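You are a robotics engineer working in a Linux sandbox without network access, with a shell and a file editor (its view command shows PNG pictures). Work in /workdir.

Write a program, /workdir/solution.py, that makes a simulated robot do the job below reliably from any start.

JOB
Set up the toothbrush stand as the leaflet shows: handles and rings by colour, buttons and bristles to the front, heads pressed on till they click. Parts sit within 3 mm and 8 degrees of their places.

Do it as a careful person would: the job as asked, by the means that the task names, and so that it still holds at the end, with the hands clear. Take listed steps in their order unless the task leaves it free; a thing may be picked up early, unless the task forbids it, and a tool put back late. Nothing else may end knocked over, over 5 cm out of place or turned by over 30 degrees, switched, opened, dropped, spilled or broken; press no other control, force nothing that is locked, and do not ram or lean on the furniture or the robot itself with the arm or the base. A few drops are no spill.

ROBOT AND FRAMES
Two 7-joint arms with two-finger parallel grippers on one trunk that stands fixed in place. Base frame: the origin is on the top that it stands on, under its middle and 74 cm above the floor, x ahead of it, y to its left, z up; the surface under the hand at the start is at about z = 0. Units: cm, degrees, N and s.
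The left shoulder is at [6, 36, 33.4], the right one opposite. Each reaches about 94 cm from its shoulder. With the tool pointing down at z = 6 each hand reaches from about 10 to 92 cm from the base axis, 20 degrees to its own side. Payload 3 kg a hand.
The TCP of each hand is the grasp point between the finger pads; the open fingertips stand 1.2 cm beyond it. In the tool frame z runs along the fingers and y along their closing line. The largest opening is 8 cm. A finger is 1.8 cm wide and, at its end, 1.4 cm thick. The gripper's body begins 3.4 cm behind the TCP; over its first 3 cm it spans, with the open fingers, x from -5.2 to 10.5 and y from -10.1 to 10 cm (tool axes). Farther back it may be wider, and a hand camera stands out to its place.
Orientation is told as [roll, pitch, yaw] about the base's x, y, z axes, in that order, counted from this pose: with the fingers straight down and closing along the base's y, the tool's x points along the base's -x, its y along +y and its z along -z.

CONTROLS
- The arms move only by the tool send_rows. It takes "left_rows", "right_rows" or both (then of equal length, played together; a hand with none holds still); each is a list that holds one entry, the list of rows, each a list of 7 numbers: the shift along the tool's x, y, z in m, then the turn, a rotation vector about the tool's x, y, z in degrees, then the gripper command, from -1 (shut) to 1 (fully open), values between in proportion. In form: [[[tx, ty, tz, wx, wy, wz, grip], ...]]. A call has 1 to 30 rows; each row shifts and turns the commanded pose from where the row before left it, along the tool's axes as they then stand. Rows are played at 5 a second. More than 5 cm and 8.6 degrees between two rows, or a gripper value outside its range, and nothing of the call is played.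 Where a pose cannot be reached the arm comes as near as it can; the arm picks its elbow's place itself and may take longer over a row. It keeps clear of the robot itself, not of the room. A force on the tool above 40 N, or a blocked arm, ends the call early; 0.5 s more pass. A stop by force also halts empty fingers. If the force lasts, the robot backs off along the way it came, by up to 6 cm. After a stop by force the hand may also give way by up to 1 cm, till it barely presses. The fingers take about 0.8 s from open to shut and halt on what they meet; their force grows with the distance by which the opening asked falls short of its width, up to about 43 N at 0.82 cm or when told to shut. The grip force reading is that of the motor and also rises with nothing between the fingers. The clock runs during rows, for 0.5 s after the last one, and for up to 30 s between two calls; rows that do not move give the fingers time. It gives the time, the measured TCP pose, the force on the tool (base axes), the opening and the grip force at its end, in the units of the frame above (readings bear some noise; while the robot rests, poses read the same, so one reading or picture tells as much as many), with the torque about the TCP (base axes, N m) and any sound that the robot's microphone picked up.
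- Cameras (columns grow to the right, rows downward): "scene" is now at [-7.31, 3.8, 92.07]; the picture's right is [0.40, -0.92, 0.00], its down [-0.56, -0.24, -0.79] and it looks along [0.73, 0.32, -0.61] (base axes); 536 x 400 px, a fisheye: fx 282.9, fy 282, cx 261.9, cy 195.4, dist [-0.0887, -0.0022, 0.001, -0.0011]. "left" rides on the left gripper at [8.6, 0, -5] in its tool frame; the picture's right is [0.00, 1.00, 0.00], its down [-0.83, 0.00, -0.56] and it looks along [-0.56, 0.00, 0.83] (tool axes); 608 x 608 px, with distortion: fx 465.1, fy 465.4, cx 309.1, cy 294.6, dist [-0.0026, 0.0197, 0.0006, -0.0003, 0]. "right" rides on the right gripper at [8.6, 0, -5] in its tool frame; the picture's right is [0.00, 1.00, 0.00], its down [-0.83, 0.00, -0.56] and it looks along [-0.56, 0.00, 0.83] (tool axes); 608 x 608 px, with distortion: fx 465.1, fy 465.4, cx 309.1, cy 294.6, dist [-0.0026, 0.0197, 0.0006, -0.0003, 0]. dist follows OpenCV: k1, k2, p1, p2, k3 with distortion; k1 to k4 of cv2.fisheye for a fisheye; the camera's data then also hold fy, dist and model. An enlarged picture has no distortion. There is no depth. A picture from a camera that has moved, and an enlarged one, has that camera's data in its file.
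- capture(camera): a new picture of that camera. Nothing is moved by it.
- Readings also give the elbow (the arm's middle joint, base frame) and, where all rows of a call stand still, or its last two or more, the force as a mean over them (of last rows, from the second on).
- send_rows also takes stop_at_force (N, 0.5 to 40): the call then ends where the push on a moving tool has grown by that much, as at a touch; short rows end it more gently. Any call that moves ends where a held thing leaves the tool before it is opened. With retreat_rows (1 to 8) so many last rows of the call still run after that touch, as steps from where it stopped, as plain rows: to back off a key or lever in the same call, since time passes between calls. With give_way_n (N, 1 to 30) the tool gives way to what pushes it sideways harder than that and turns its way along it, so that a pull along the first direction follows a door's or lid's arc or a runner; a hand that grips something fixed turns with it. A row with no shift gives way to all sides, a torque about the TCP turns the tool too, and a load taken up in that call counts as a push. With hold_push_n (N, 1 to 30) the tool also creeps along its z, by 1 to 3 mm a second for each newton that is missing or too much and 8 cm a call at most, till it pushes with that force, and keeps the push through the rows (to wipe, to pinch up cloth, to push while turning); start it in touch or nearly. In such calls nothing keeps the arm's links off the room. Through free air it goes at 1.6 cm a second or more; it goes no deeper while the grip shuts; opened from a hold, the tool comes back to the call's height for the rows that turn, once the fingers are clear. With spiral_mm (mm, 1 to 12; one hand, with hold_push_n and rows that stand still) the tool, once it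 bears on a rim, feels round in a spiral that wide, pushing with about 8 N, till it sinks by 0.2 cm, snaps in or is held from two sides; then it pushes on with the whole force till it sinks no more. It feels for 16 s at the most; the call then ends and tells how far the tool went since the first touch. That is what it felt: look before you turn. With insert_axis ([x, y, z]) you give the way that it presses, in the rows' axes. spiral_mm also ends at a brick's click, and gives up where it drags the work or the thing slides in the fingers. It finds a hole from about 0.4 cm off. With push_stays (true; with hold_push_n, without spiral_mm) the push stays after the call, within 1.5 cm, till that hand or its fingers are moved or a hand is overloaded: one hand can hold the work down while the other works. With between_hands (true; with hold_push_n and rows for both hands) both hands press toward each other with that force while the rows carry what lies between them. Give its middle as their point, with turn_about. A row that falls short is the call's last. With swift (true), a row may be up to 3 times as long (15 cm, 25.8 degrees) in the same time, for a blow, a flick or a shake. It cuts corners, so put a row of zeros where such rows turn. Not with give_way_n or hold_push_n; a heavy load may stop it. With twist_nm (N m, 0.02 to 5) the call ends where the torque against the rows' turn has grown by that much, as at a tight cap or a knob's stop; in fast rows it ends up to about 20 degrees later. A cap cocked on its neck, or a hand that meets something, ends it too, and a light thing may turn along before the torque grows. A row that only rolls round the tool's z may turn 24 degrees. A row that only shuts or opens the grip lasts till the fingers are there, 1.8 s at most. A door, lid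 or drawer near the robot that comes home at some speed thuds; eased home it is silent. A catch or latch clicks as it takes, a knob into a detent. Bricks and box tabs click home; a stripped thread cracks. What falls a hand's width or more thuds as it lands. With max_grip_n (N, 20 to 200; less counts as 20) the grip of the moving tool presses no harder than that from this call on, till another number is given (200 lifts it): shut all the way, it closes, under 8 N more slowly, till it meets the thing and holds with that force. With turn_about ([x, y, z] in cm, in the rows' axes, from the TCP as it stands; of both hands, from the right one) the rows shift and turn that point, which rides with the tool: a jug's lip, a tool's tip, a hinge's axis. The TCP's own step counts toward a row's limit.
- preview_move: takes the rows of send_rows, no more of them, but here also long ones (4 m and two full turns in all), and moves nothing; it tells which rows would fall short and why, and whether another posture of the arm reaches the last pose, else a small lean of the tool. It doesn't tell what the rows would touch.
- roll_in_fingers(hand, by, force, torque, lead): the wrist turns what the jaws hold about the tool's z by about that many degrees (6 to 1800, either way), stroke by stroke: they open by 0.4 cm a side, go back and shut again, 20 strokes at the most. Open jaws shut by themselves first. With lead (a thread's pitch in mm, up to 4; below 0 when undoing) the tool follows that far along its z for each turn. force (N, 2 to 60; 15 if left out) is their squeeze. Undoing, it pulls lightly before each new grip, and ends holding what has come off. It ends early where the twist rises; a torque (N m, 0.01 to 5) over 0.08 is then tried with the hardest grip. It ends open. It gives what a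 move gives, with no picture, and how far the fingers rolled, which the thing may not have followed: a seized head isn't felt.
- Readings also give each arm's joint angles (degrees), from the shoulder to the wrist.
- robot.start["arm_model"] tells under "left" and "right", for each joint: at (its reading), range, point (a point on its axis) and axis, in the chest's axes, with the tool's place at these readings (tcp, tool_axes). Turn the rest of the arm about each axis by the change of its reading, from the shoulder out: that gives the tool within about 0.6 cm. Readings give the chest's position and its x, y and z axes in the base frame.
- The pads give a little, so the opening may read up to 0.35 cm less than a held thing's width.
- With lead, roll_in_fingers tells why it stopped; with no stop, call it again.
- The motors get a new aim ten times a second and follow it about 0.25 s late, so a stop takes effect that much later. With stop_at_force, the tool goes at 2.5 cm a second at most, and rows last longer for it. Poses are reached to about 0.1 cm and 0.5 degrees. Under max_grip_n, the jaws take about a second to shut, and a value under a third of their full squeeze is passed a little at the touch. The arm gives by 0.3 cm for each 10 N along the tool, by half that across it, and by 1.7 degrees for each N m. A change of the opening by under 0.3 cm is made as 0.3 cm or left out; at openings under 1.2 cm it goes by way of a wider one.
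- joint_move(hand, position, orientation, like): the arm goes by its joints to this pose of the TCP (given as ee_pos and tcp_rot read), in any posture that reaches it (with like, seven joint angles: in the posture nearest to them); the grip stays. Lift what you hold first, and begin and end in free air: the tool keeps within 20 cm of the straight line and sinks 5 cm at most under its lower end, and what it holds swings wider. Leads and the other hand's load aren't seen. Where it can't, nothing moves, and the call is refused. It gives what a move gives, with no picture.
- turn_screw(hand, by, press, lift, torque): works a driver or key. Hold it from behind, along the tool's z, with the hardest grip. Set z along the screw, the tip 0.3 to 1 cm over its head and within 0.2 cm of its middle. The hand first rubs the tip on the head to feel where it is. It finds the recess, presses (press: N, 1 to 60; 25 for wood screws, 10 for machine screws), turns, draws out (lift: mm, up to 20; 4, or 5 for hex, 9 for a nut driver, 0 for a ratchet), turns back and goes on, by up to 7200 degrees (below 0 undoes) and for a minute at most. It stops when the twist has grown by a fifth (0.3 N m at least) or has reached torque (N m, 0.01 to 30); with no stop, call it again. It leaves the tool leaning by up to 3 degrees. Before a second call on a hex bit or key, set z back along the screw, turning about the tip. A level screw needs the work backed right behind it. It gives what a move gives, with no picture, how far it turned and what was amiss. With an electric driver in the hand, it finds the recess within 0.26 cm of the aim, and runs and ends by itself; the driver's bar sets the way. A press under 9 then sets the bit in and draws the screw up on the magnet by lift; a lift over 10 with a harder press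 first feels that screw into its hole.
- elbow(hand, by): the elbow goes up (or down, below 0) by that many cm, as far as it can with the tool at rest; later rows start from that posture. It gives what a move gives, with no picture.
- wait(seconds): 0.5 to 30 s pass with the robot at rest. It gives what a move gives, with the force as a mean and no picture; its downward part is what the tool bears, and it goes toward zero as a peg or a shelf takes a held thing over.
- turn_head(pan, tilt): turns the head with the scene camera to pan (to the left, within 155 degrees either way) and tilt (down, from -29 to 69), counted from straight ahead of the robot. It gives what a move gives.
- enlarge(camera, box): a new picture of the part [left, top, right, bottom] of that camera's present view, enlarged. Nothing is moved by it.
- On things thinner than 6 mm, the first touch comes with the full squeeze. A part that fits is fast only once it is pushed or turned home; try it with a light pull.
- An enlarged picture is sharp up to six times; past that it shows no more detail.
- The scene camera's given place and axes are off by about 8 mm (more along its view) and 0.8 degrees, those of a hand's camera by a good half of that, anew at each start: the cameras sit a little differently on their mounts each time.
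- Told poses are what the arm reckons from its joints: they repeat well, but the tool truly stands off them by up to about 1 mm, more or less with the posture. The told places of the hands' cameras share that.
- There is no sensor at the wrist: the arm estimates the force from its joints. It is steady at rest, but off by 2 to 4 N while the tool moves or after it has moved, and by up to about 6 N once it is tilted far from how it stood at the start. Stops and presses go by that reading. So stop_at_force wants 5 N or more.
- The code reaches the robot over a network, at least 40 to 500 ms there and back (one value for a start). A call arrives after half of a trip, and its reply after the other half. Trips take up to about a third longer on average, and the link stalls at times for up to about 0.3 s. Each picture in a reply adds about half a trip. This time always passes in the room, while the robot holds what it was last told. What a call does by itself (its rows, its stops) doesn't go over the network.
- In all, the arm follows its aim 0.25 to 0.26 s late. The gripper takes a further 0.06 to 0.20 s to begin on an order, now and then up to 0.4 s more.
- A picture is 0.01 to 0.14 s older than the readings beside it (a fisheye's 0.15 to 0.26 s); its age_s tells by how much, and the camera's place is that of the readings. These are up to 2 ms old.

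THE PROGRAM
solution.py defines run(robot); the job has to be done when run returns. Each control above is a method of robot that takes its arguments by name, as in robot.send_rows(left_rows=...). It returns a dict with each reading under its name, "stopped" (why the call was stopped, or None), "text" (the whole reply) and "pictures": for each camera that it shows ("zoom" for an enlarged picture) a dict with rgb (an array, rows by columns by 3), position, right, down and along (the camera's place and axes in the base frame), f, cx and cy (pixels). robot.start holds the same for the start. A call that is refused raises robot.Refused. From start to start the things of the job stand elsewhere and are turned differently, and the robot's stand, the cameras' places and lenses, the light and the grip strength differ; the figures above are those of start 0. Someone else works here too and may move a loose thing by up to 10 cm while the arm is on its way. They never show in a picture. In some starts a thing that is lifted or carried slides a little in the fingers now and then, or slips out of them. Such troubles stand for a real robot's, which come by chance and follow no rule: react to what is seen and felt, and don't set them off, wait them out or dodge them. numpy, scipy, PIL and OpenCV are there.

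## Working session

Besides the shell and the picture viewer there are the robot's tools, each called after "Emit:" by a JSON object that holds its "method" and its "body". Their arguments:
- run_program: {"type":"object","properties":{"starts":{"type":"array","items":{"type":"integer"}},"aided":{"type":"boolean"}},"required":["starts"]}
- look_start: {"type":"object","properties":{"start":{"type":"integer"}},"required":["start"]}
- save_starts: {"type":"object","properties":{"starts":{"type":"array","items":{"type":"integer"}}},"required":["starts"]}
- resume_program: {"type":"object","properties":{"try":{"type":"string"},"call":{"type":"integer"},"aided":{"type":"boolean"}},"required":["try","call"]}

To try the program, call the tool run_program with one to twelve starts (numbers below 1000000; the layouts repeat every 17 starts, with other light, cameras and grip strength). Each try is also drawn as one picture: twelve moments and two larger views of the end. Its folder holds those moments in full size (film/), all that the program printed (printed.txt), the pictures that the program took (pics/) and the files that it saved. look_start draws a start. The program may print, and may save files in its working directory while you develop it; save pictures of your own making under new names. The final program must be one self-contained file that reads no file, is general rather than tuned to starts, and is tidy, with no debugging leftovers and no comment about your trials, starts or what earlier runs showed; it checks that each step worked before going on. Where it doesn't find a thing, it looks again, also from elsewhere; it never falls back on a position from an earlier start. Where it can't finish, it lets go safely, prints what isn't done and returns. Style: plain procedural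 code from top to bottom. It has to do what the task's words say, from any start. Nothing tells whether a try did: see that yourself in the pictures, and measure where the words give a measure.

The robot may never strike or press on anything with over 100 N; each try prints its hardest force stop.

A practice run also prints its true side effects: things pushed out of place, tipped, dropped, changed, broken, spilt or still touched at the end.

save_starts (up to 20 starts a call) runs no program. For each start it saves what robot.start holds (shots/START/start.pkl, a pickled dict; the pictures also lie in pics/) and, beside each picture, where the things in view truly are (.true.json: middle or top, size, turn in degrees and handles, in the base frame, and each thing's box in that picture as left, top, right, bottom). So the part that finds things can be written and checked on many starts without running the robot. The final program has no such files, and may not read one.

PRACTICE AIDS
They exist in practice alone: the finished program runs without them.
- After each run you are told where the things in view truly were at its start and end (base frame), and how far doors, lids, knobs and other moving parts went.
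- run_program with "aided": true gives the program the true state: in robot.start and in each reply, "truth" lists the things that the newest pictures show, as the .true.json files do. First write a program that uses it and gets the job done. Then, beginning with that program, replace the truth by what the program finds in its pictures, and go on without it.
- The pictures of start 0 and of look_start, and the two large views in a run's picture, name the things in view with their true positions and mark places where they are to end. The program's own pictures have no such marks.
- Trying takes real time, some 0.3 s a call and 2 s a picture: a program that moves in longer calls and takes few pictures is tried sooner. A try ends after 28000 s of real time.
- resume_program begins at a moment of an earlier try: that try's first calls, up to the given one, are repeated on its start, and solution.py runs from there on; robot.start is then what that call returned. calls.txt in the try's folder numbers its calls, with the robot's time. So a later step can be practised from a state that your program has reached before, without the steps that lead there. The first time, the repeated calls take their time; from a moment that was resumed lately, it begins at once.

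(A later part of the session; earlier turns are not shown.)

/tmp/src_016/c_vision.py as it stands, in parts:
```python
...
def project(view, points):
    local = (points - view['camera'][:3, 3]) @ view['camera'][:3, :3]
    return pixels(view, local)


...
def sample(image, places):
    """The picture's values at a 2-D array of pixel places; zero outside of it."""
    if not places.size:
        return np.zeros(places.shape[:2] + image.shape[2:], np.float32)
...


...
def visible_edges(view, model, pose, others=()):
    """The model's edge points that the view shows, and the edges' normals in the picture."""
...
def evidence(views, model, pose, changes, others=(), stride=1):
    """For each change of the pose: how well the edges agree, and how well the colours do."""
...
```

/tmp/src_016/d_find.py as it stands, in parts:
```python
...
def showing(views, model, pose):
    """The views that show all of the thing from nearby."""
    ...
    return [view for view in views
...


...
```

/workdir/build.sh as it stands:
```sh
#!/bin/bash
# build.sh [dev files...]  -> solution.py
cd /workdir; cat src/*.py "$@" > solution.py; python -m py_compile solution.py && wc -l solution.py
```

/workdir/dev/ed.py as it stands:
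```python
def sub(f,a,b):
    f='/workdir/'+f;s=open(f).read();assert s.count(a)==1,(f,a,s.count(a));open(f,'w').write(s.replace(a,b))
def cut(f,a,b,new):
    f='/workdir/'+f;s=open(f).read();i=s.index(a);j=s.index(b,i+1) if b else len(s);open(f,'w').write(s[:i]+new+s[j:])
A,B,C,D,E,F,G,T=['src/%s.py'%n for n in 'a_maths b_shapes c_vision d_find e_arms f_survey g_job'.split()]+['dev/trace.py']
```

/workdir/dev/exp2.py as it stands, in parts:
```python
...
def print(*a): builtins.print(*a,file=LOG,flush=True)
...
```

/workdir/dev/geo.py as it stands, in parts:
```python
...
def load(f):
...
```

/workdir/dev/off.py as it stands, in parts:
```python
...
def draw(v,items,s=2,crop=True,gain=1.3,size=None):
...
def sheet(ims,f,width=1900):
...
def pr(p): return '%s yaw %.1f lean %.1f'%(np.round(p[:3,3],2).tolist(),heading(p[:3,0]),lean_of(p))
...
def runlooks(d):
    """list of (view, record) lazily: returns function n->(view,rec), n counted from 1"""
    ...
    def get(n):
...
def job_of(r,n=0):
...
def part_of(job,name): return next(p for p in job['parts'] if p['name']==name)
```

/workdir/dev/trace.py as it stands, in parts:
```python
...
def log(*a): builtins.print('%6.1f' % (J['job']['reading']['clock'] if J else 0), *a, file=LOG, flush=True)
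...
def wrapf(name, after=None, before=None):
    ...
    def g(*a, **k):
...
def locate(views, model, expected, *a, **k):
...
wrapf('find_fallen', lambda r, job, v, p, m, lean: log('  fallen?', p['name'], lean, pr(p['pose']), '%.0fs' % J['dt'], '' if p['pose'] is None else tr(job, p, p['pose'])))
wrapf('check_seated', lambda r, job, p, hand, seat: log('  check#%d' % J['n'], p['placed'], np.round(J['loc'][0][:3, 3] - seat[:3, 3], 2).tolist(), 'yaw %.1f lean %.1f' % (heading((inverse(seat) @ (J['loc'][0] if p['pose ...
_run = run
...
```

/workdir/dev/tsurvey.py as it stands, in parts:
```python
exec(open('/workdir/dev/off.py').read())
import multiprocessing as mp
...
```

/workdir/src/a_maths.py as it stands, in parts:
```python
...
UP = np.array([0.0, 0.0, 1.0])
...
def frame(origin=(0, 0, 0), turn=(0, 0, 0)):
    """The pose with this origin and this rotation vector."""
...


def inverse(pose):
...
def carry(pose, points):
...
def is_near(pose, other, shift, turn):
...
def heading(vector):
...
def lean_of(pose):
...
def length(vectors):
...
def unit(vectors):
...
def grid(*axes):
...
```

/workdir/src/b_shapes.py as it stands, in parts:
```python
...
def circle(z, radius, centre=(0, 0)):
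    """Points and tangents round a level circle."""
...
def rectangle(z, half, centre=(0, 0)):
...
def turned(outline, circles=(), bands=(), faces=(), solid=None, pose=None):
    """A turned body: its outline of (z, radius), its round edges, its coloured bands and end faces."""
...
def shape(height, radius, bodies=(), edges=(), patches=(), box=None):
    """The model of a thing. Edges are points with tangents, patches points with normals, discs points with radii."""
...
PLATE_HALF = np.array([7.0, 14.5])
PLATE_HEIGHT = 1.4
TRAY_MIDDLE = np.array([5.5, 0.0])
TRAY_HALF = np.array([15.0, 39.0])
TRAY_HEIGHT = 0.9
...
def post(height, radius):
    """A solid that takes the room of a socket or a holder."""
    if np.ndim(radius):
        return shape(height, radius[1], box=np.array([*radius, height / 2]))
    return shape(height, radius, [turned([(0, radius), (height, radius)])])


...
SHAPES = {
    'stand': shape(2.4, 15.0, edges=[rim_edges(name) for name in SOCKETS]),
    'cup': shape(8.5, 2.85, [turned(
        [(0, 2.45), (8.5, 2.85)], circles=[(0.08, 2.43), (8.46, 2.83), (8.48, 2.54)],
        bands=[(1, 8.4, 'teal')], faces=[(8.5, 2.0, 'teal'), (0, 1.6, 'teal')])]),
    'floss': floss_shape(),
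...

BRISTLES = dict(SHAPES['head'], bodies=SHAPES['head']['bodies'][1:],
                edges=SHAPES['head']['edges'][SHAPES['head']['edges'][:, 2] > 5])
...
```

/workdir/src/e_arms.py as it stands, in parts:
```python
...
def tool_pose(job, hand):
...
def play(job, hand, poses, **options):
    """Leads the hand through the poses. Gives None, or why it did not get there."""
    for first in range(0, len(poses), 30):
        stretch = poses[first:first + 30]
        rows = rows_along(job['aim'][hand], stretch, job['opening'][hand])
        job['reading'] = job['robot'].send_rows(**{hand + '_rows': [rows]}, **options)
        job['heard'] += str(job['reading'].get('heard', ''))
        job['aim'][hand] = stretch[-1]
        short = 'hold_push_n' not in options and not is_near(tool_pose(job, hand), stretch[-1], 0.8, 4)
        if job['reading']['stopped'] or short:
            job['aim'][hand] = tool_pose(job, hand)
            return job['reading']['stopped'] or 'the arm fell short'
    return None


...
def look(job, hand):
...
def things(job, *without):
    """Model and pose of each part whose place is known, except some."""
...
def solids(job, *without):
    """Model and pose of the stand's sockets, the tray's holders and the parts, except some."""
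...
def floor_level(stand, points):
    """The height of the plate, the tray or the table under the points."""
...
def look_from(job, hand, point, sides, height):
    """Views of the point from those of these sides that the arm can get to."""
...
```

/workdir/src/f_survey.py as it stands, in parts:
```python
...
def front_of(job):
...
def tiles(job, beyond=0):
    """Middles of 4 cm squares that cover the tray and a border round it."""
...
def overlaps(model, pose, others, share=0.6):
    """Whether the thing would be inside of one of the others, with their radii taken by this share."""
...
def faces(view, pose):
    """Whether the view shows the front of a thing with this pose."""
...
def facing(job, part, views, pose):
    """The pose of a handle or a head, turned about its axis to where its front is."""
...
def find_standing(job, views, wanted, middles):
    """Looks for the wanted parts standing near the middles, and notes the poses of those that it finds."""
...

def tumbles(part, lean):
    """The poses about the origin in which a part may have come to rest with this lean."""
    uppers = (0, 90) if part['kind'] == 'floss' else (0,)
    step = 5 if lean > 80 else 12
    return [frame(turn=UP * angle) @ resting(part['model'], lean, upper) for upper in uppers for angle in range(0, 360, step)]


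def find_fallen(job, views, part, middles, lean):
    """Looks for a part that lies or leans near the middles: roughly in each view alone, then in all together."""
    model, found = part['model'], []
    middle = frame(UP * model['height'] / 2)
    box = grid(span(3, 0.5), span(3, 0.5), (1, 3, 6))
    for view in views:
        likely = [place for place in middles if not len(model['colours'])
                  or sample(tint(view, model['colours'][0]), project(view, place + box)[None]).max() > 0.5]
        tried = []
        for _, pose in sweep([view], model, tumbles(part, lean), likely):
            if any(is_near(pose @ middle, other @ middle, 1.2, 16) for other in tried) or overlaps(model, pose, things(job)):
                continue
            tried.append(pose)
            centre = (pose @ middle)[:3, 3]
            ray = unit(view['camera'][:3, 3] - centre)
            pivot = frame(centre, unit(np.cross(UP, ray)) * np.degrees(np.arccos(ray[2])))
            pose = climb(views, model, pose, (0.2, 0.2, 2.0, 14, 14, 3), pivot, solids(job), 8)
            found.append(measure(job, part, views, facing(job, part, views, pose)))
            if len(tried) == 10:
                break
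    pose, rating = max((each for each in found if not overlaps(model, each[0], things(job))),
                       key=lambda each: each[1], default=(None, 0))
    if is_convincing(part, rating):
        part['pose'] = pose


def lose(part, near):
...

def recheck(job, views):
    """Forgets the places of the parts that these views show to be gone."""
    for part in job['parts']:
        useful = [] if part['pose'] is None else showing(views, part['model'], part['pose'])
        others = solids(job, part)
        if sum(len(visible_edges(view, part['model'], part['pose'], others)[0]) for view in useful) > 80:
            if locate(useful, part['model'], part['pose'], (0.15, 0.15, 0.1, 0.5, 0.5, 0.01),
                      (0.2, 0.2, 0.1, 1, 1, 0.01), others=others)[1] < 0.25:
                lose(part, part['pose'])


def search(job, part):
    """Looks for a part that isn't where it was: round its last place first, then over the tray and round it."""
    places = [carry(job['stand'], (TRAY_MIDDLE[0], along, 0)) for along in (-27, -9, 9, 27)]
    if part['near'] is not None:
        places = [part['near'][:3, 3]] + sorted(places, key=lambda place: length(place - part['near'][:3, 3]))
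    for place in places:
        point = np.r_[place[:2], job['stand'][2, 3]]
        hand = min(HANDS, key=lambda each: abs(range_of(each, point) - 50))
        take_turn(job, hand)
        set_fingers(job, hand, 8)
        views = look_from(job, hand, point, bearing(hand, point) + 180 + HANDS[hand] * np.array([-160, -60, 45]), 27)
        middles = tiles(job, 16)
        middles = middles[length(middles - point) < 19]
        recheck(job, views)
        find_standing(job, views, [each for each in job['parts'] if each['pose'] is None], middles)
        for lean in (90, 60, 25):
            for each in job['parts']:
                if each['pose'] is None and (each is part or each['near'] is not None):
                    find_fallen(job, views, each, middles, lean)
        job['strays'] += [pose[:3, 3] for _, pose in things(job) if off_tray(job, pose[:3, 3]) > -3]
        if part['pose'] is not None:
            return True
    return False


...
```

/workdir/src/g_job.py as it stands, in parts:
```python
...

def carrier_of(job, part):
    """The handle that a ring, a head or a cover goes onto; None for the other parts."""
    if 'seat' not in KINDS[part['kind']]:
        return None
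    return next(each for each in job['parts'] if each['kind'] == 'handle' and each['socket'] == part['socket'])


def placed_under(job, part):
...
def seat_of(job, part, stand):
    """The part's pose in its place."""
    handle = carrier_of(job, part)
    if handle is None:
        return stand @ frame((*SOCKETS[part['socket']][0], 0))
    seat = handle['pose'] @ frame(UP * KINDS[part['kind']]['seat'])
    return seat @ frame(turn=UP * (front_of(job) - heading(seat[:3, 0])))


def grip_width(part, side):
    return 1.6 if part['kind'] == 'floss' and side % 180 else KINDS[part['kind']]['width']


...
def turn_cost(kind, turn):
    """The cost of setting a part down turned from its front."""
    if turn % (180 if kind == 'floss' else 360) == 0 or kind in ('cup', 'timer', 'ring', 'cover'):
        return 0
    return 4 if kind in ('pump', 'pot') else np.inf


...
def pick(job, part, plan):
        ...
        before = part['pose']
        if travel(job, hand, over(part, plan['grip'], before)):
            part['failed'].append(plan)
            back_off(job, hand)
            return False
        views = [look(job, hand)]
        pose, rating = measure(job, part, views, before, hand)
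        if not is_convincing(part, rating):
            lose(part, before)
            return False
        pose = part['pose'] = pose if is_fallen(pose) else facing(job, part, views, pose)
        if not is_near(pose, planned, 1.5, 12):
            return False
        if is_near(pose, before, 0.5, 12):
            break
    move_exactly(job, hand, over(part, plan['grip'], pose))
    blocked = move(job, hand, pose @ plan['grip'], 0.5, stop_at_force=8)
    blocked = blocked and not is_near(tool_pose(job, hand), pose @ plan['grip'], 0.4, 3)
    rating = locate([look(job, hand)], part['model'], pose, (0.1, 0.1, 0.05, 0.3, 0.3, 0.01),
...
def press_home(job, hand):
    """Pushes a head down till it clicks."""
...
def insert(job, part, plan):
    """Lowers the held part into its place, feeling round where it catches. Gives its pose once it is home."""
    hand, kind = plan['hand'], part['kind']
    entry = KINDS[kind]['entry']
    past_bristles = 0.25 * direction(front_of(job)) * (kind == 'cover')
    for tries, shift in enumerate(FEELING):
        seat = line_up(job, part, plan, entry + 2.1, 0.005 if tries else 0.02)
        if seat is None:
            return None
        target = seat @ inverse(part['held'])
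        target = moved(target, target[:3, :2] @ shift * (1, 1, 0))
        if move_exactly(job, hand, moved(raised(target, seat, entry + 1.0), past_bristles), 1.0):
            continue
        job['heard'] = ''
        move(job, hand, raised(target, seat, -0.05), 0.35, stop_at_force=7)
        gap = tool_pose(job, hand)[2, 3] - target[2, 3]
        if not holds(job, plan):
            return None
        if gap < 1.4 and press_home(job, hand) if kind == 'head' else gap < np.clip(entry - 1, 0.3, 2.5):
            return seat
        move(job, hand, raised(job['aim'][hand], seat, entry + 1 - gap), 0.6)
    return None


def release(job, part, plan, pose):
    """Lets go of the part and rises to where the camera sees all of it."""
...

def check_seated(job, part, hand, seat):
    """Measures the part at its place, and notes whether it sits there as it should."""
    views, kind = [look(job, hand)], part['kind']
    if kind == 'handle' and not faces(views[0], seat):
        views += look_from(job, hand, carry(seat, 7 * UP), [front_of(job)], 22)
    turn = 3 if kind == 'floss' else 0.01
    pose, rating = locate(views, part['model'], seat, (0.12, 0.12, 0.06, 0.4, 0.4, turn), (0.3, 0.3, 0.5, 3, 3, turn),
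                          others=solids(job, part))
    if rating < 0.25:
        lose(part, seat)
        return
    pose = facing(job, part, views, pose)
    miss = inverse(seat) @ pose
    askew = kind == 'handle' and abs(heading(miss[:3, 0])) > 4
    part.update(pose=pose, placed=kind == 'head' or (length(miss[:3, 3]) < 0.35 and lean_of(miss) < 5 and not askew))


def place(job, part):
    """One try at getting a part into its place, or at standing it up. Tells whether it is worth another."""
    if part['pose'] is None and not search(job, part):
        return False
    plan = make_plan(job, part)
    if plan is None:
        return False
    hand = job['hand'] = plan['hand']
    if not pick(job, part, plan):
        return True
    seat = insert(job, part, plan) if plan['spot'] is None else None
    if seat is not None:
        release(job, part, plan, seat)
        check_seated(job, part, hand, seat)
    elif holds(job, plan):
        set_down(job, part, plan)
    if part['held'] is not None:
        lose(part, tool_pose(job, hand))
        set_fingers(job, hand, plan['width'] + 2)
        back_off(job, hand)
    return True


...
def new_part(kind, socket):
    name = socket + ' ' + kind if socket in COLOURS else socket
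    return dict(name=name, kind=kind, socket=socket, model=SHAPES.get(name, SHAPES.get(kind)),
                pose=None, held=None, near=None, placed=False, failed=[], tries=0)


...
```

View /workdir/runs/017_start14/film.png

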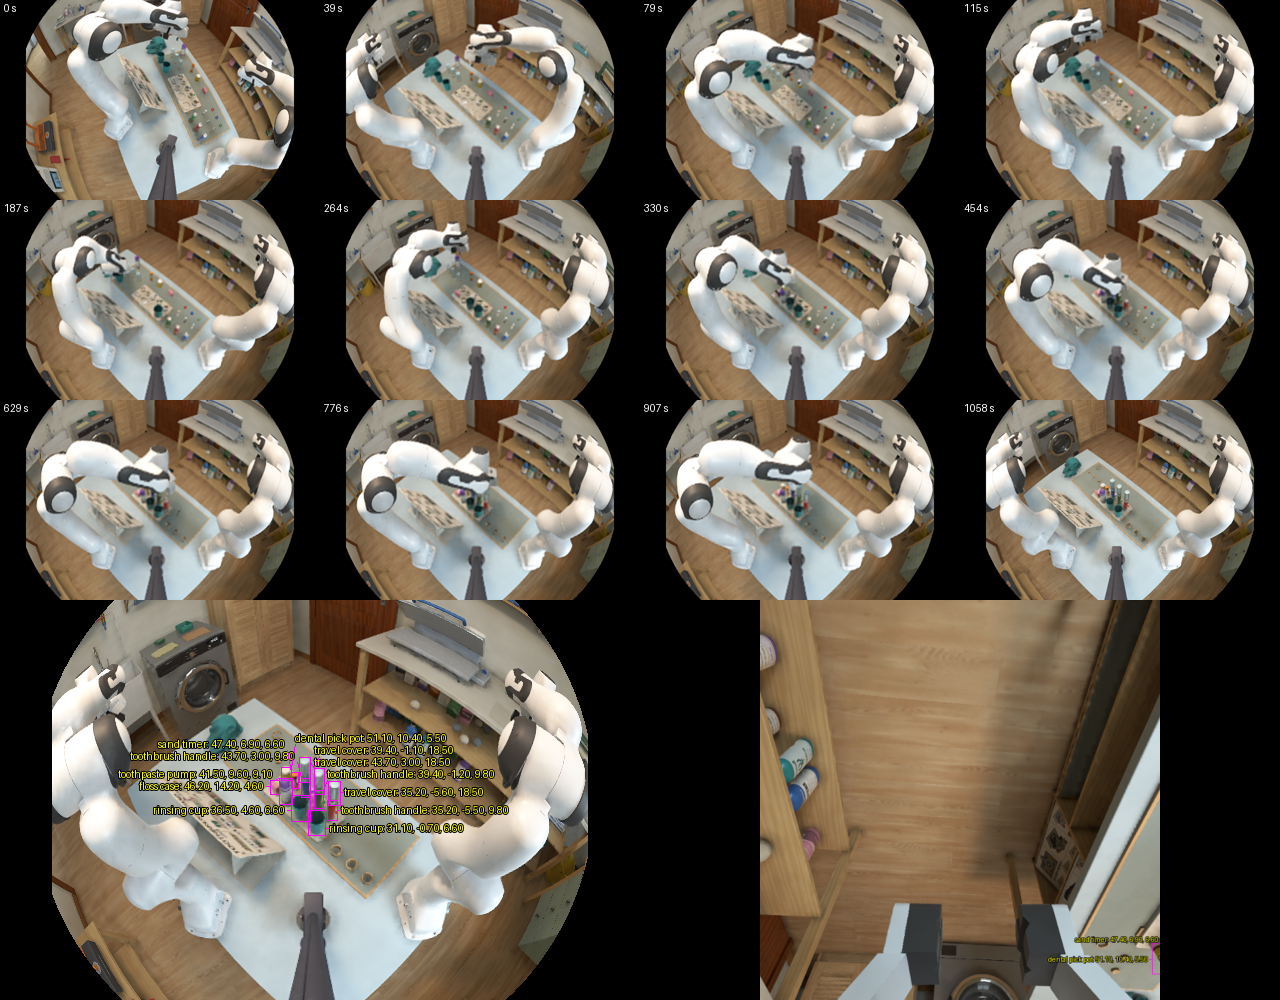

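```bash
cd /workdir; cat > dev/trecheck.py <<'E'
exec(open('/workdir/dev/off.py').read())
d=sys.argv[1];g=runlooks(d);base=int(sys.argv[2])
job0=job_of(g(base)[1])
for n in map(int,sys.argv[3:]):
    views=[g(k)[0] for k in (n-2,n-1,n)];job=job0;o=[]
    for part in job['parts']:
        useful=[] if part['pose'] is None else showing(views,part['model'],part['pose'])
        others=solids(job,part)
        ne=sum(len(visible_edges(v,part['model'],part['pose'],others)[0]) for v in useful)
        if ne:
            p,r=locate(useful,part['model'],part['pose'],(0.15,0.15,0.1,0.5,0.5,0.01),(0.2,0.2,0.1,1,1,0.01),others=others)
            e,c=evidence(useful,part['model'],p,np.eye(4)[None],others)
            o.append('%s %dv %d %.2f/%.2f'%(part['name'].replace('first','1').replace('second','2'),len(useful),ne,e[0],c[0]))
    print(n,'; '.join(o))
E
python dev/trecheck.py runs/017_start10 96 96 99 102 105 108 111; python dev/trecheck.py runs/017_start14 91 91 94 97 100 103 106; sed -n 7,22p runs/017_start10/log.txt | cut -c1-220
```

```text
96 1 cup 3v 300 0.72/0.33; 2 cup 3v 339 0.72/0.33; floss 3v 83 0.54/0.40; pump 3v 631 0.67/0.83; pot 3v 566 0.74/1.00; timer 3v 286 0.78/0.93; red handle 3v 489 0.67/0.59; green handle 3v 459 0.63/0.41; blue handle 3v 492 0.60/0.25; red ring 3v 128 0.48/0.26; green ring 3v 147 0.54/0.23; blue ring 3v 161 0.56/0.16; red head 3v 207 0.50/1.00; green head 3v 193 0.54/1.00; blue head 3v 191 0.56/1.00; red cover 3v 509 0.67/1.00; green cover 3v 511 0.70/1.00; blue cover 3v 513 0.66/1.00
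99 1 cup 3v 323 0.78/0.45; 2 cup 3v 401 0.78/0.38; floss 2v 58 0.54/0.74; pump 3v 604 0.71/0.78; pot 2v 316 0.72/1.00; timer 3v 329 0.76/0.97; red handle 3v 414 0.69/0.55; green handle 3v 413 0.65/0.31; blue handle 3v 487 0.65/0.42; red ring 3v 107 0.46/0.31; green ring 3v 87 0.57/0.40; blue ring 3v 148 0.55/0.42; red head 3v 220 0.57/1.00; green head 3v 200 0.51/1.00; blue head 3v 231 0.54/1.00; red cover 3v 485 0.65/1.00; green cover 3v 466 0.59/1.00; blue cover 3v 506 0.67/1.00
102 1 cup 3v 316 0.73/0.55; 2 cup 3v 320 0.70/0.39; floss 1v 24 0.19/0.58; pump 2v 380 0.70/0.80; pot 1v 199 0.74/1.00; timer 2v 258 0.72/0.93; red handle 3v 497 0.69/0.63; green handle 3v 492 0.68/0.47; blue handle 3v 448 0.62/0.57; red ring 3v 120 0.48/0.39; green ring 3v 130 0.51/0.25; blue ring 3v 143 0.54/0.40; red head 3v 225 0.53/1.00; green head 3v 235 0.54/1.00; blue head 2v 140 0.60/1.00; red cover 3v 488 0.58/1.00; green cover 3v 507 0.63/1.00; blue cover 2v 341 0.68/1.00
105 1 cup 2v 242 0.75/0.40; 2 cup 2v 196 0.75/0.37; floss 3v 108 0.65/0.78; pump 3v 608 0.76/0.97; pot 3v 585 0.77/1.00; timer 3v 359 0.70/0.90; red handle 1v 93 0.51/0.14; green handle 2v 279 0.64/0.62; blue handle 3v 490 0.72/0.51; red ring 1v 12 0.16/0.11; green ring 3v 118 0.52/0.39; blue ring 3v 136 0.47/0.49; blue head 3v 249 0.57/1.00; blue cover 3v 506 0.62/1.00
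108 1 cup 2v 248 0.85/0.87; 2 cup 1v 124 0.80/0.79; red handle 1v 172 0.78/0.95; red ring 1v 45 0.57/0.48; green ring 1v 27 0.07/0.11
111 floss 2v 70 0.63/0.71; pump 1v 237 0.54/0.72; pot 2v 400 0.76/1.00; timer 2v 227 0.66/0.94; blue handle 1v 142 0.00/1.00; blue ring 1v 46 0.00/1.00
91 1 cup 3v 303 0.65/0.33; 2 cup 3v 358 0.70/0.25; floss 3v 99 0.58/0.47; pump 3v 676 0.71/0.92; pot 3v 577 0.73/0.99; timer 3v 283 0.78/0.93; red handle 3v 509 0.60/0.53; green handle 3v 491 0.61/0.40; blue handle 3v 508 0.58/0.23; red ring 3v 111 0.47/0.26; green ring 3v 173 0.49/0.21; blue ring 3v 168 0.49/0.22; red head 3v 230 0.46/1.00; green head 3v 207 0.50/1.00; blue head 3v 145 0.40/1.00; red cover 2v 338 0.62/1.00; green cover 3v 508 0.65/1.00; blue cover 3v 512 0.67/1.00
94 1 cup 3v 369 0.78/0.49; 2 cup 3v 344 0.76/0.51; pot 1v 146 0.58/0.87; timer 1v 129 0.59/0.90; red handle 3v 485 0.65/0.57; green handle 3v 464 0.63/0.38; blue handle 3v 422 0.58/0.47; red ring 3v 131 0.59/0.28; green ring 3v 165 0.49/0.40; blue ring 3v 164 0.47/0.55; red head 3v 235 0.56/1.00; green head 3v 228 0.48/1.00; blue head 2v 107 0.27/1.00; red cover 3v 497 0.57/1.00; green cover 3v 506 0.62/1.00; blue cover 2v 341 0.67/1.00
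97 1 cup 3v 343 0.79/0.39; 2 cup 3v 348 0.80/0.51; pump 1v 145 0.54/0.49; pot 1v 133 0.62/0.70; timer 2v 225 0.65/0.89; red handle 3v 430 0.60/0.51; green handle 3v 453 0.63/0.36; blue handle 3v 424 0.54/0.44; red ring 3v 115 0.45/0.23; green ring 3v 165 0.51/0.35; blue ring 3v 160 0.43/0.59; red head 3v 219 0.50/1.00; green head 3v 231 0.51/1.00; blue head 3v 168 0.41/1.00; red cover 3v 476 0.53/1.00; green cover 3v 507 0.61/1.00; blue cover 2v 316 0.63/1.00
100 1 cup 1v 118 0.72/0.80; red ring 1v 49 0.21/0.37
103 1 cup 1v 48 0.57/0.38; 2 cup 2v 194 0.75/0.56; floss 3v 85 0.62/0.66; pump 3v 677 0.73/0.97; pot 3v 565 0.74/0.91; timer 3v 346 0.71/0.91; red handle 2v 246 0.74/0.67; green handle 2v 279 0.62/0.59; blue handle 3v 458 0.62/0.62; red ring 2v 83 0.00/1.00; green ring 3v 175 0.18/0.29; blue ring 3v 170 0.40/0.39; green head 2v 135 0.20/1.00; blue head 3v 190 0.54/1.00; blue cover 3v 507 0.64/1.00
106 floss 2v 66 0.49/0.66; pump 1v 237 0.70/0.94; pot 2v 398 0.76/0.99; timer 2v 223 0.67/0.96; blue handle 1v 161 0.57/0.85; blue ring 1v 58 0.21/0.85
 104.9 == first cup 
 104.9   plan ('left', 'side', 0, 'tilt', 0, 'at', [0.0, 0.0, 7.0], ('turn', 30)) 6.0s
 134.7   look#17 [41.63, 33.98, 0.9] y-0.0 l0.1 0.79 | T [-0.0, 0.0, 0.1] y90.0 l0
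 138.5     mv l [41.64, 33.97, 7.9] err [0.07, 0.06, 0.06] F [0.2, -1.0, 0.0] w 7.6 [9, 4, -5, 163, 1, 13, -177] ['stop_at_force']  
 138.5   pre#18 [-0.02, -0.0, 0.01] 0.77
 141.9     mv l [41.65, 33.97, 11.1] err [0.06, 0.05, 0.08] F [2.1, -0.7, 0.1] w 2.92 [8, -3, -6, 164, -2, 19, -175] [] stopped in row 6 (left hand): the held thing left the tool; the commanded pose is now the  
 145.6   LOSE first cup 0.77
 145.6   pick False w 7.64
 145.6 == first cup AGAIN
 160.0   recheck #21 3 views
 160.0   SEARCH first cup [40.99, 36.31, 0.9] y-0.0 l0.0 2s
 160.0   plan ('left', 'side', 30, 'tilt', 0, 'at', [0.0, 0.0, 7.0], ('turn', 0)) 6.1s
 176.2   look#22 [40.99, 36.29, 0.91] y-0.0 l0.2 0.77 | T [-0.0, 0.0, 0.0] y75.0 l0
 180.0     mv l [41.01, 36.3, 7.91] err [-0.01, -0.04, 0.01] F [-0.9, -1.2, 1.2] w 7.6 [-16, 4, 14, 164, -5, 12, -147] ['stop_at_force']  
 180.0   pre#23 [-0.03, 0.01, 0.02] 0.73
 183.3   pick True w 5.56
```

```bash
cd /workdir; cat > /tmp/e.py <<'E'
exec(open('/workdir/dev/ed.py').read())
# play: tell lag from falling short
sub(E,"""        short = 'hold_push_n' not in options and not is_near(tool_pose(job, hand), stretch[-1], 0.8, 4)
        if job['reading']['stopped'] or short:
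            job['aim'][hand] = tool_pose(job, hand)
            return job['reading']['stopped'] or 'the arm fell short'
    return None
""","""        stopped = job['reading']['stopped']
        if not stopped and 'hold_push_n' not in options and not is_near(tool_pose(job, hand), stretch[-1], 0.8, 4):
            job['reading'] = job['robot'].wait(seconds=0.5)
            stopped = None if is_near(tool_pose(job, hand), stretch[-1], 0.8, 4) else 'the arm fell short'
        if stopped:
            job['aim'][hand] = tool_pose(job, hand)
            return stopped
    return None
""")
# seat helpers move to the survey file
s=open('/workdir/'+G).read();i=s.index('def carrier_of');j=s.index('def grip_width');helpers=s[i:j]
open('/workdir/'+G,'w').write(s[:i]+s[j:])
sub(F,"def tumbles(part, lean):",helpers+'''def check_seat(job, part, views, seat, least):
    """Looks for the part in or just above its seat. If its rating is over least, notes its pose and if it is home."""
    kind = part['kind']
    turn = 3 if kind == 'floss' else 0.01
    pose, rating = locate(views, part['model'], seat, (0.12, 0.12, 0.06, 0.4, 0.4, turn), (0.3, 0.3, 0.5, 3, 3, turn),
                          others=solids(job, part))
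    if rating > least:
        pose = facing(job, part, views, pose)
        miss = inverse(seat) @ pose
        askew = kind == 'handle' and abs(heading(miss[:3, 0])) > 4
        home = length(miss[:3, 3]) < 0.35 and lean_of(miss) < 5 and not askew
        part.update(pose=pose, placed=part['clicked'] if kind == 'head' else home)


def tumbles(part, lean):''')
cut(G,"def check_seated","def place(",'')
sub(G,"""        release(job, part, plan, seat)
        check_seated(job, part, hand, seat)
""","""        release(job, part, plan, seat)
        views = [look(job, hand)]
        if part['kind'] == 'handle' and not faces(views[0], seat):
            views += look_from(job, hand, carry(seat, 7 * UP), [front_of(job)], 22)
        lose(part, seat)
        check_seat(job, part, views, seat, 0.25)
""")
sub(G,"""        if gap < 1.4 and press_home(job, hand) if kind == 'head' else gap < np.clip(entry - 1, 0.3, 2.5):
            return seat
""","""        part['clicked'] = kind == 'head' and gap < 1.4 and press_home(job, hand)
        if part['clicked'] or (kind != 'head' and gap < np.clip(entry - 1, 0.3, 2.5)):
            return seat
""")
sub(G,"placed=False, failed=[], tries=0)","placed=False, clicked=False, failed=[], mistaken=[], tries=0)")
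sub(G,"""    if turn % (180 if kind == 'floss' else 360) == 0 or kind in ('cup', 'timer', 'ring', 'cover'):
        return 0
    return 4 if kind in ('pump', 'pot') else np.inf
""","""    if turn % 360 == 0 or kind in ('cup', 'timer', 'ring', 'cover'):
        return 0
    return 4 if kind in ('pump', 'pot') or (kind == 'floss' and turn % 180 == 0) else np.inf
""")
sub(G,"""            lose(part, before)
            return False
""","""            part['mistaken'].append(before)
            lose(part, before)
            return False
""")
cut(F,"def recheck(","def search(",'''def recheck(job, views):
    """Forgets the places of the parts that these views show to be gone. A part that carries another can't be."""
    for part in job['parts']:
        if part['pose'] is None or part['clicked'] or (part['placed'] and placed_under(job, part)[-1] is not part):
            continue
        model, pose, others = part['model'], part['pose'], solids(job, part)
        useful = showing(views, model, pose)
        shown = sum(sample(view['flow'], project(view, visible_edges(view, model, pose, others)[0])[None])[..., 2].sum()
                    for view in useful)
        if shown > (100 if part['kind'] in ('ring', 'floss') else 200):
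            rating = locate(useful, model, pose, (0.15, 0.15, 0.1, 0.5, 0.5, 0.01), (0.2, 0.2, 0.1, 1, 1, 0.01),
                            others=others)[1]
            if rating < (0.15 if len(model['colours']) else 0.25):
                lose(part, pose)


''')
sub(F,"""        find_standing(job, views, [each for each in job['parts'] if each['pose'] is None], middles)
""","""        handle = carrier_of(job, part)
        if handle is None or handle['placed']:
            seat = seat_of(job, part, job['stands'][hand])
            check_seat(job, part, showing(views, part['model'], seat), seat, 0.4)
        find_standing(job, views, [each for each in job['parts'] if each['pose'] is None], middles)
""")
sub(F,"""    pose, rating = max((each for each in found if not overlaps(model, each[0], things(job))),
                       key=lambda each: each[1], default=(None, 0))
""","""    pose, rating = max((each for each in found if is_possible(job, part, each[0])),
                       key=lambda each: each[1], default=(None, 0))
""")
sub(F,"def find_fallen(",'''def is_possible(job, part, pose):
    """Whether a part can have come to rest so: not in the floor, not in another part, not where it was sought in vain."""
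    model = part['model']
    centres, middle = carry(pose, model['discs'][:, :3]), frame(UP * model['height'] / 2)
    depth = centres[:, 2] - model['discs'][:, 3] * np.sin(np.radians(lean_of(pose))) - floor_level(job['stand'], centres)
    return (depth.min() > -0.6 and not overlaps(model, pose, things(job))
            and not any(is_near(pose @ middle, old @ middle, 1, 180) for old in part['mistaken']))


def find_fallen(''')
sub(T,"wrapf('check_seated', lambda r, job, p, hand, seat:","wrapf('check_seat', lambda r, job, p, v, seat, least:")
E
python /tmp/e.py && ./build.sh dev/trace.py; cat > dev/tfallen.py <<'E'
exec(open('/workdir/dev/off.py').read())
# tfallen.py dir lastlook nviews partname... : offline search on recorded views
d=sys.argv[1];g=runlooks(d);n=int(sys.argv[2]);k=int(sys.argv[3])
VR=[g(i) for i in range(n-k+1,n+1)];views=[v for v,r in VR];job=job_of(VR[-1][1])
for v,r in VR:
    t=r['truth'];t=t['things'] if isinstance(t,dict) else t
    print([(x['name'],x.get('centre'),x.get('tilt')) for x in t if x.get('tilt',0)>10])
point=np.mean([v['camera'][:3,3]+v['camera'][:3,2]*(v['camera'][2,3]-2)/-v['camera'][2,2] for v in views],0);print('point',point)
middles=tiles(job,16);middles=middles[length(middles-point)<21]
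recheck(job,views);print('lost',[p['name'] for p in job['parts'] if p['pose'] is None])
m0=measure;L=[]
def measure(*a,**k):
    r=m0(*a,**k);L.append(r);return r
for lean in (90,60,25):
    for p in job['parts']:
        if p['pose'] is None:
            t=time.time();L.clear();find_fallen(job,views,p,middles,lean)
            print(p['name'],lean,'%.0fs'%(time.time()-t),p['pose'] is not None and (pr(p['pose']),np.round(carry(p['pose'],UP*p['model']['height']/2),1)),np.round(sorted([r for _,r in L])[::-1][:6],2))
sheet([draw(v,[(p['model'],p['pose']) for p in job['parts'] if p['pose'] is not None and lean_of(p['pose'])>5],s=1,crop=False) for v in views],'/workdir/view/f.png')
E
grep -n -E "look|==|SEARCH|plan" runs/016_start10/log.txt | cut -c1-150 | head -24
```

```text
1681 solution.py
7:  92.0 == first cup
8:  92.0   plan ('left', 'side', 0, 'tilt', 0, 'z', 7.0, 'turn', 30) 5.2s
9: 124.9   look#17 [41.61, 34.02, 0.9] y0.2 l0.2 0.81 | T [-0.0, -0.0, 0.1] y90.0 l0
14: 213.6   SEARCH first cup None 7s
```

```bash
cd /workdir; python - <<'E'
import pickle,numpy as np
L=pickle.load(open('runs/016_start10/looks.pkl','rb'))
for n,r in enumerate(L,1):
    if n>17: print(n,r['hand'],np.round(r['tool'][:3,3]),r['w'])
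E
python dev/tfallen.py runs/016_start10 21 3
```

```text
18 left [42. 34.  8.] 7.6
19 left [51. 20. 27.] 7.96
20 left [44. 26. 27.] 7.96
21 left [40. 18. 27.] 7.96
22 left [57. 21. 27.] 7.96
23 left [50. 26. 27.] 7.96
24 left [47. 19. 27.] 7.96
25 left [57.  2. 27.] 7.96
26 left [52.  8. 27.] 7.96
27 left [46.  2. 27.] 7.96
28 left [56. 41. 27.] 7.96
29 left [48. 43. 27.] 7.96
30 left [48. 35. 27.] 7.96
31 right [ 57. -15.  27.] 8.0
32 right [ 51. -20.  27.] 8.0
33 right [ 47. -13.  27.] 8.0
[('travel cover', [46.8, 38.4, 2.3], 90), ('travel cover', [57.6, 45.0, 2.4], 90), ('travel cover', [50.8, 53.3, 2.0], 98), ('rinsing cup', [49.3, 30.5, 3.5], 87)]
[('travel cover', [46.8, 38.4, 2.3], 90), ('travel cover', [57.6, 45.0, 2.4], 90), ('travel cover', [50.8, 53.3, 2.0], 98), ('rinsing cup', [49.3, 30.5, 3.5], 87)]
[('travel cover', [46.8, 38.4, 2.3], 90), ('travel cover', [57.6, 45.0, 2.4], 90), ('travel cover', [50.8, 53.3, 2.0], 98), ('rinsing cup', [49.3, 30.5, 3.5], 87)]
point [45.52667376 19.31907829  2.        ]
lost ['first cup', 'green cover']
first cup 90 20s ('[45.12, 31.11, 3.34] yaw 116.5 lean 87.1', array([49.3, 30.4,  3.6])) [0.8  0.8  0.8  0.8  0.8  0.55]
green cover 90 35s ('[48.41, 33.47, 2.54] yaw -166.7 lean 90.5', array([46.8, 38.2,  2.5])) [0.46 0.45 0.42 0.38 0.35 0.35]
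```

```bash
cd /workdir; python dev/tfallen.py runs/016_start10 30 3 | tail -n +4; sed -n 9,14p runs/016_start10/log.txt | cut -c1-220
```

```text
point [52.09197648 37.8993592   2.        ]
lost ['first cup', 'red cover', 'green cover', 'blue cover']
first cup 90 32s ('[45.2, 31.14, 3.37] yaw 121.9 lean 87.7', array([49.4, 30.5,  3.5])) [0.74 0.74 0.74 0.67 0.55 0.52]
red cover 90 36s ('[51.41, 48.3, 2.8] yaw 133.1 lean 98.1', array([50.7, 53.2,  2.1])) [0.55 0.54 0.46 0.46 0.41 0.4 ]
green cover 90 36s ('[48.48, 33.54, 2.39] yaw 17.2 lean 89.7', array([46.9, 38.3,  2.4])) [0.55 0.54 0.52 0.41 0.4  0.37]
blue cover 90 37s ('[42.77, 26.54, 4.0] yaw -35.8 lean 92.7', array([42.4, 21.6,  3.8])) [0.55 0.54 0.52 0.4  0.37 0.37]
 124.9   look#17 [41.61, 34.02, 0.9] y0.2 l0.2 0.81 | T [-0.0, -0.0, 0.1] y90.0 l0
 128.8     mv l [41.64, 34.01, 7.9] err [-0.06, 0.01, -0.02] F [0.2, -0.1, -0.8] w 7.6 [13, 4, -9, 163, 4, 13, -179] ['stop_at_force']  
 128.8   pre#18 [0.02, -0.02, 0.01] 0.77
 132.3   pick True w 5.6
 135.6     mv l [42.54, 1.45, 14.19] err [2.8, 19.05, -0.07] F [0.2, 0.3, -1.6] w 0.04 [20, 0, 2, 152, 0, 28, -145] [] stopped in row 6 (left hand): the held thing left the tool; the commanded pose is now the  
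 213.6   SEARCH first cup None 7s
```

View /workdir/view/f.png

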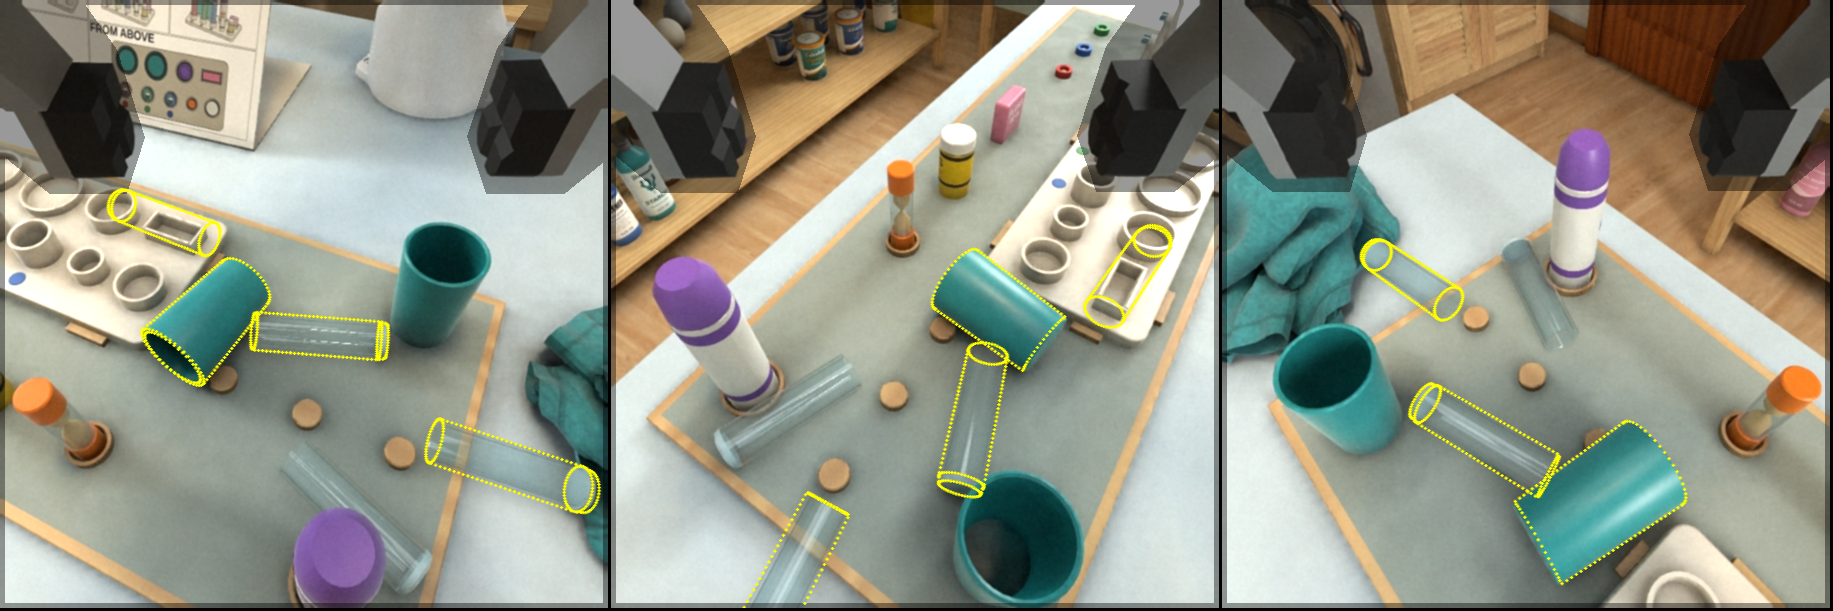

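```bash
cd /workdir; cat > /tmp/e.py <<'E'
exec(open('/workdir/dev/ed.py').read())
sub(B,"""BRISTLES =""","""FITTINGS = shape(2.4, 40.0, edges=[
    SHAPES['stand']['edges'], SHAPES['stand']['edges'] * (1, 1, 0, 1, 1, 1),
    rectangle(0, PLATE_HALF), rectangle(-PLATE_HEIGHT, PLATE_HALF),
    *(rectangle(-PLATE_HEIGHT, TRAY_HALF + beyond, TRAY_MIDDLE) for beyond in (-0.8, 0)),
    rectangle(-PLATE_HEIGHT - TRAY_HEIGHT, TRAY_HALF, TRAY_MIDDLE)])

BRISTLES =""")
sub(B,"return shape(height, radius, [turned([(0, radius), (height, radius)])])","return shape(height, radius, [turned([(0, radius), (height, radius)], circles=[(0, radius), (height, radius)])])")
sub(F,"def is_possible(",'''def unexplained(job, view):
    """The view without the edges of the stand, the tray and the parts whose places are known."""
    known, free = solids(job), np.ones(view['flow'].shape[:2], np.float32)
    for model, pose in known + [(FITTINGS, job['stand'])]:
        points = visible_edges(view, model, pose, known)[0]
        points = points[carry(inverse(view['camera']), points)[:, 2] > 3]
        for place in np.clip(project(view, points), -9, 3000).round().astype(int).tolist():
            cv2.circle(free, place, 4, 0, -1)
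    return dict(view, flow=view['flow'] * np.dstack([free, free, np.ones_like(free)]))


def is_possible(''')
sub(F,"""    model, found = part['model'], []
    middle =""","""    model, found, views = part['model'], [], [unexplained(job, view) for view in views]
    middle =""")
E
python /tmp/e.py; python - <<'E'
exec(open('/workdir/dev/off.py').read())
g=runlooks('runs/016_start10');ims=[]
for n in (28,29,26):
    v,r=g(n);job=job_of(r)
    u=unexplained(job,v);m=(abs(u['flow'][...,:2]).sum(2)==0)
    im=np.clip(v['tone']-25,0,255);im[m]=im[m]*.75+(60,0,0);ims.append(im.astype(np.uint8)[::-1,::-1])
sheet(ims,'view/f.png')
E
```

```text
(no output)
```

View /workdir/view/f.png

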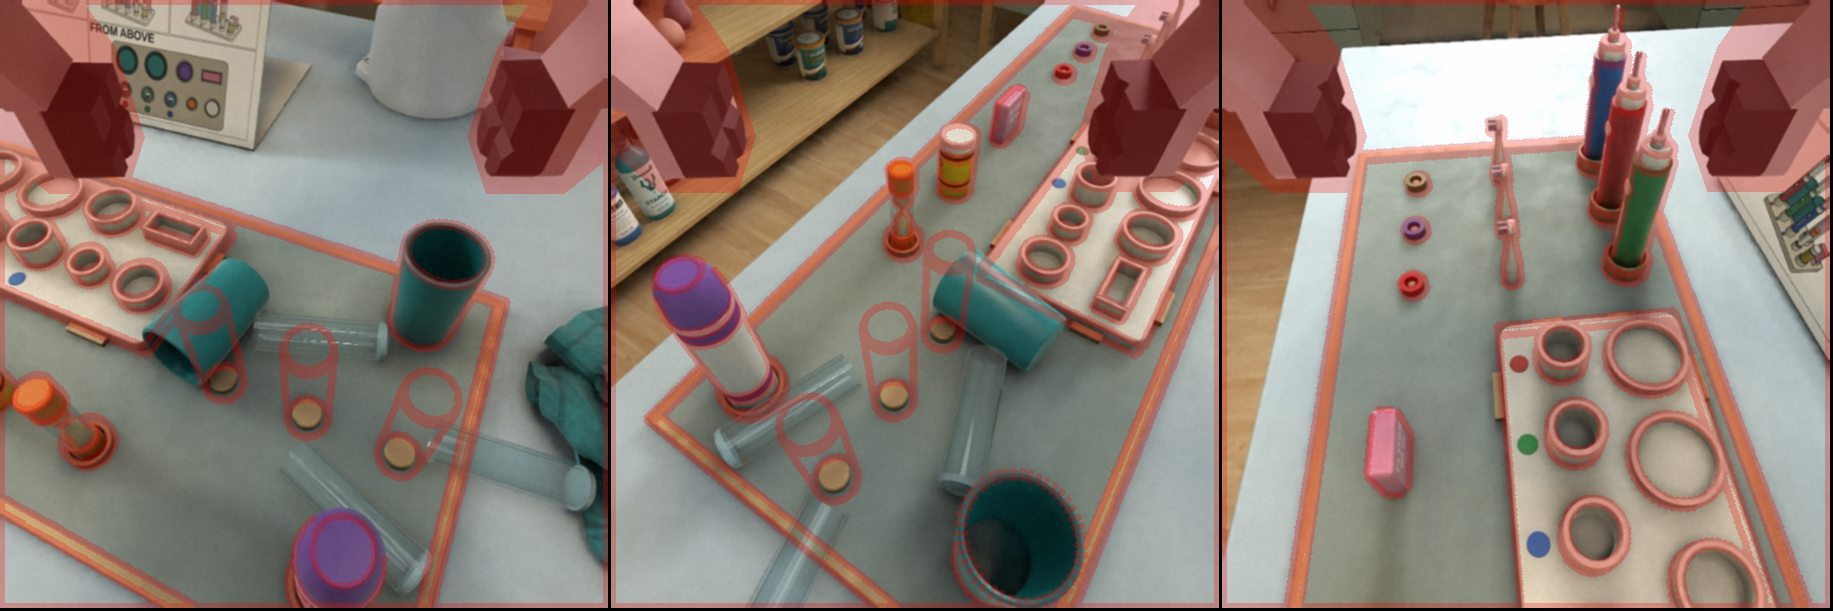

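```bash
cd /workdir; python dev/tfallen.py runs/016_start10 30 3 | tail -n +6; python - <<'E'
exec(open('/workdir/dev/off.py').read())
g=runlooks('runs/016_start10');ims=[]
views=[g(n)[0] for n in (28,29,30)];job=job_of(g(30)[1]);p=part_of(job,'red cover')
for q in job['parts'][-3:]+job['parts'][:1]: q['pose']=None
for o,c in (((48.48,33.54,2.39),(46.9,38.3,2.4)),((51.41,48.3,2.8),(50.7,53.2,2.1))):
    z=unit(np.array(c)-o);P=frame(o,unit(np.cross(UP,z))*np.degrees(np.arccos(z[2])))
    P,r=measure(job,p,views,P);Q,r2=measure(job,p,views,P@frame((0,0,10),(180,0,0)));print(r,r2)
    for v in views:
        # rectified strip
        eye=v['camera'][:3,3];ax=P[:3,2];side=unit(np.cross(ax,eye-carry(P,5*UP)))
        G=grid(np.arange(-2.2,2.2,.025),np.arange(-1.5,11.5,.025));X=P[:3,3]+G[:,:1]*side+G[:,1:]*ax
        im=np.clip((sample(v['tone'],project(v,X).reshape(176,520,2))-25)*1.3,0,255).astype(np.uint8)
        for y in (-1.45,1.45): im[int((y+2.2)/.025),::8]=(255,0,0)
        for x in (0,9.5,10): im[::8,int((x+1.5)/.025)]=(255,0,0)
        ims.append(im)
sheet(ims,'view/f.png',1600)
E
```

```text
first cup 90 31s ('[45.2, 31.14, 3.37] yaw 124.3 lean 87.6', array([49.4, 30.5,  3.5])) [0.63 0.63 0.63 0.45 0.45 0.45]
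red cover 90 36s ('[51.42, 48.3, 2.8] yaw 133.3 lean 98.1', array([50.7, 53.2,  2.1])) [0.45 0.45 0.38 0.37 0.37 0.33]
green cover 90 36s ('[48.48, 33.54, 2.41] yaw 17.2 lean 89.8', array([46.9, 38.3,  2.4])) [0.38 0.37 0.37 0.34 0.34 0.28]
blue cover 90 36s False [0.34 0.34 0.28 0.28 0.27 0.26]
blue cover 60 20s False [0.33 0.31 0.31 0.3  0.29 0.29]
blue cover 25 20s False [0.27 0.26 0.25 0.22 0.21 0.2 ]
0.4053686448189417 0.2679961985870167
0.46155930654823474 0.28337458499748586
```

View /workdir/view/f.png

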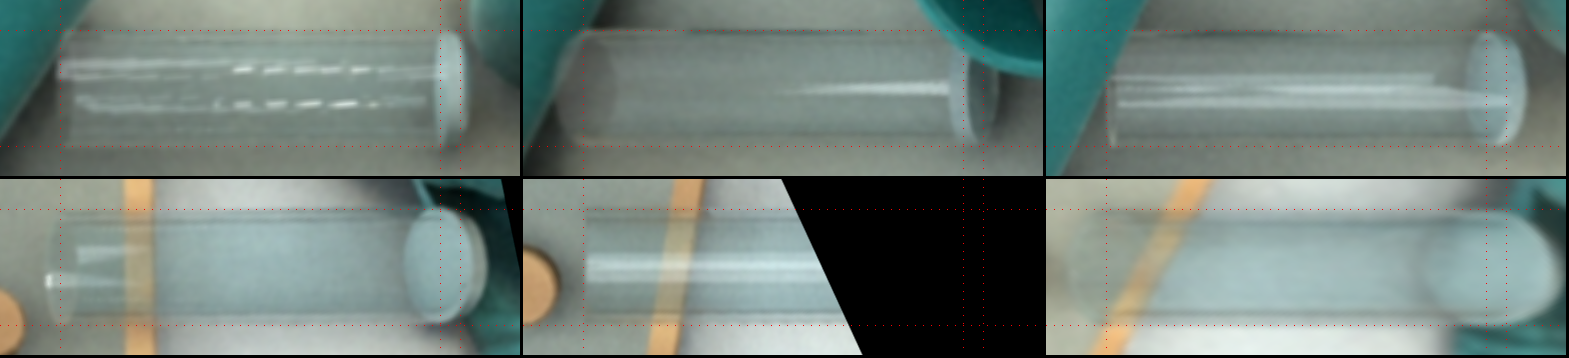

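```bash
cd /workdir; python - <<'E'
exec(open('/workdir/dev/off.py').read())
ims=[]
for d,ns in (('runs/016_start10',(28,29,30)),('runs/016_start104',(16,)),('runs/016_start106',(16,)),('runs/016_start102',(16,))):
  g=runlooks(d)
  for n in ns:
    v,r=g(n);t=np.log(v['tone']-15)
    b=cv2.GaussianBlur(t[...,2]-t[...,0],(0,0),2)
    bg=cv2.morphologyEx(b,cv2.MORPH_OPEN,cv2.getStructuringElement(cv2.MORPH_ELLIPSE,(71,71)))
    b8=np.clip(b*200+128,0,255).astype(np.uint8);bg=(cv2.medianBlur(b8,131).astype(np.float32)-128)/200
    m=np.clip((b-bg)/.12,0,1)*(v['hsv'][...,1]<.3)
    ims.append(np.dstack([m*255]*3).astype(np.uint8)[::-1,::-1])
sheet([cv2.resize(i,None,fx=.7,fy=.7) for i in ims],'view/f.png',1300)
E
```

```text
(no output)
```

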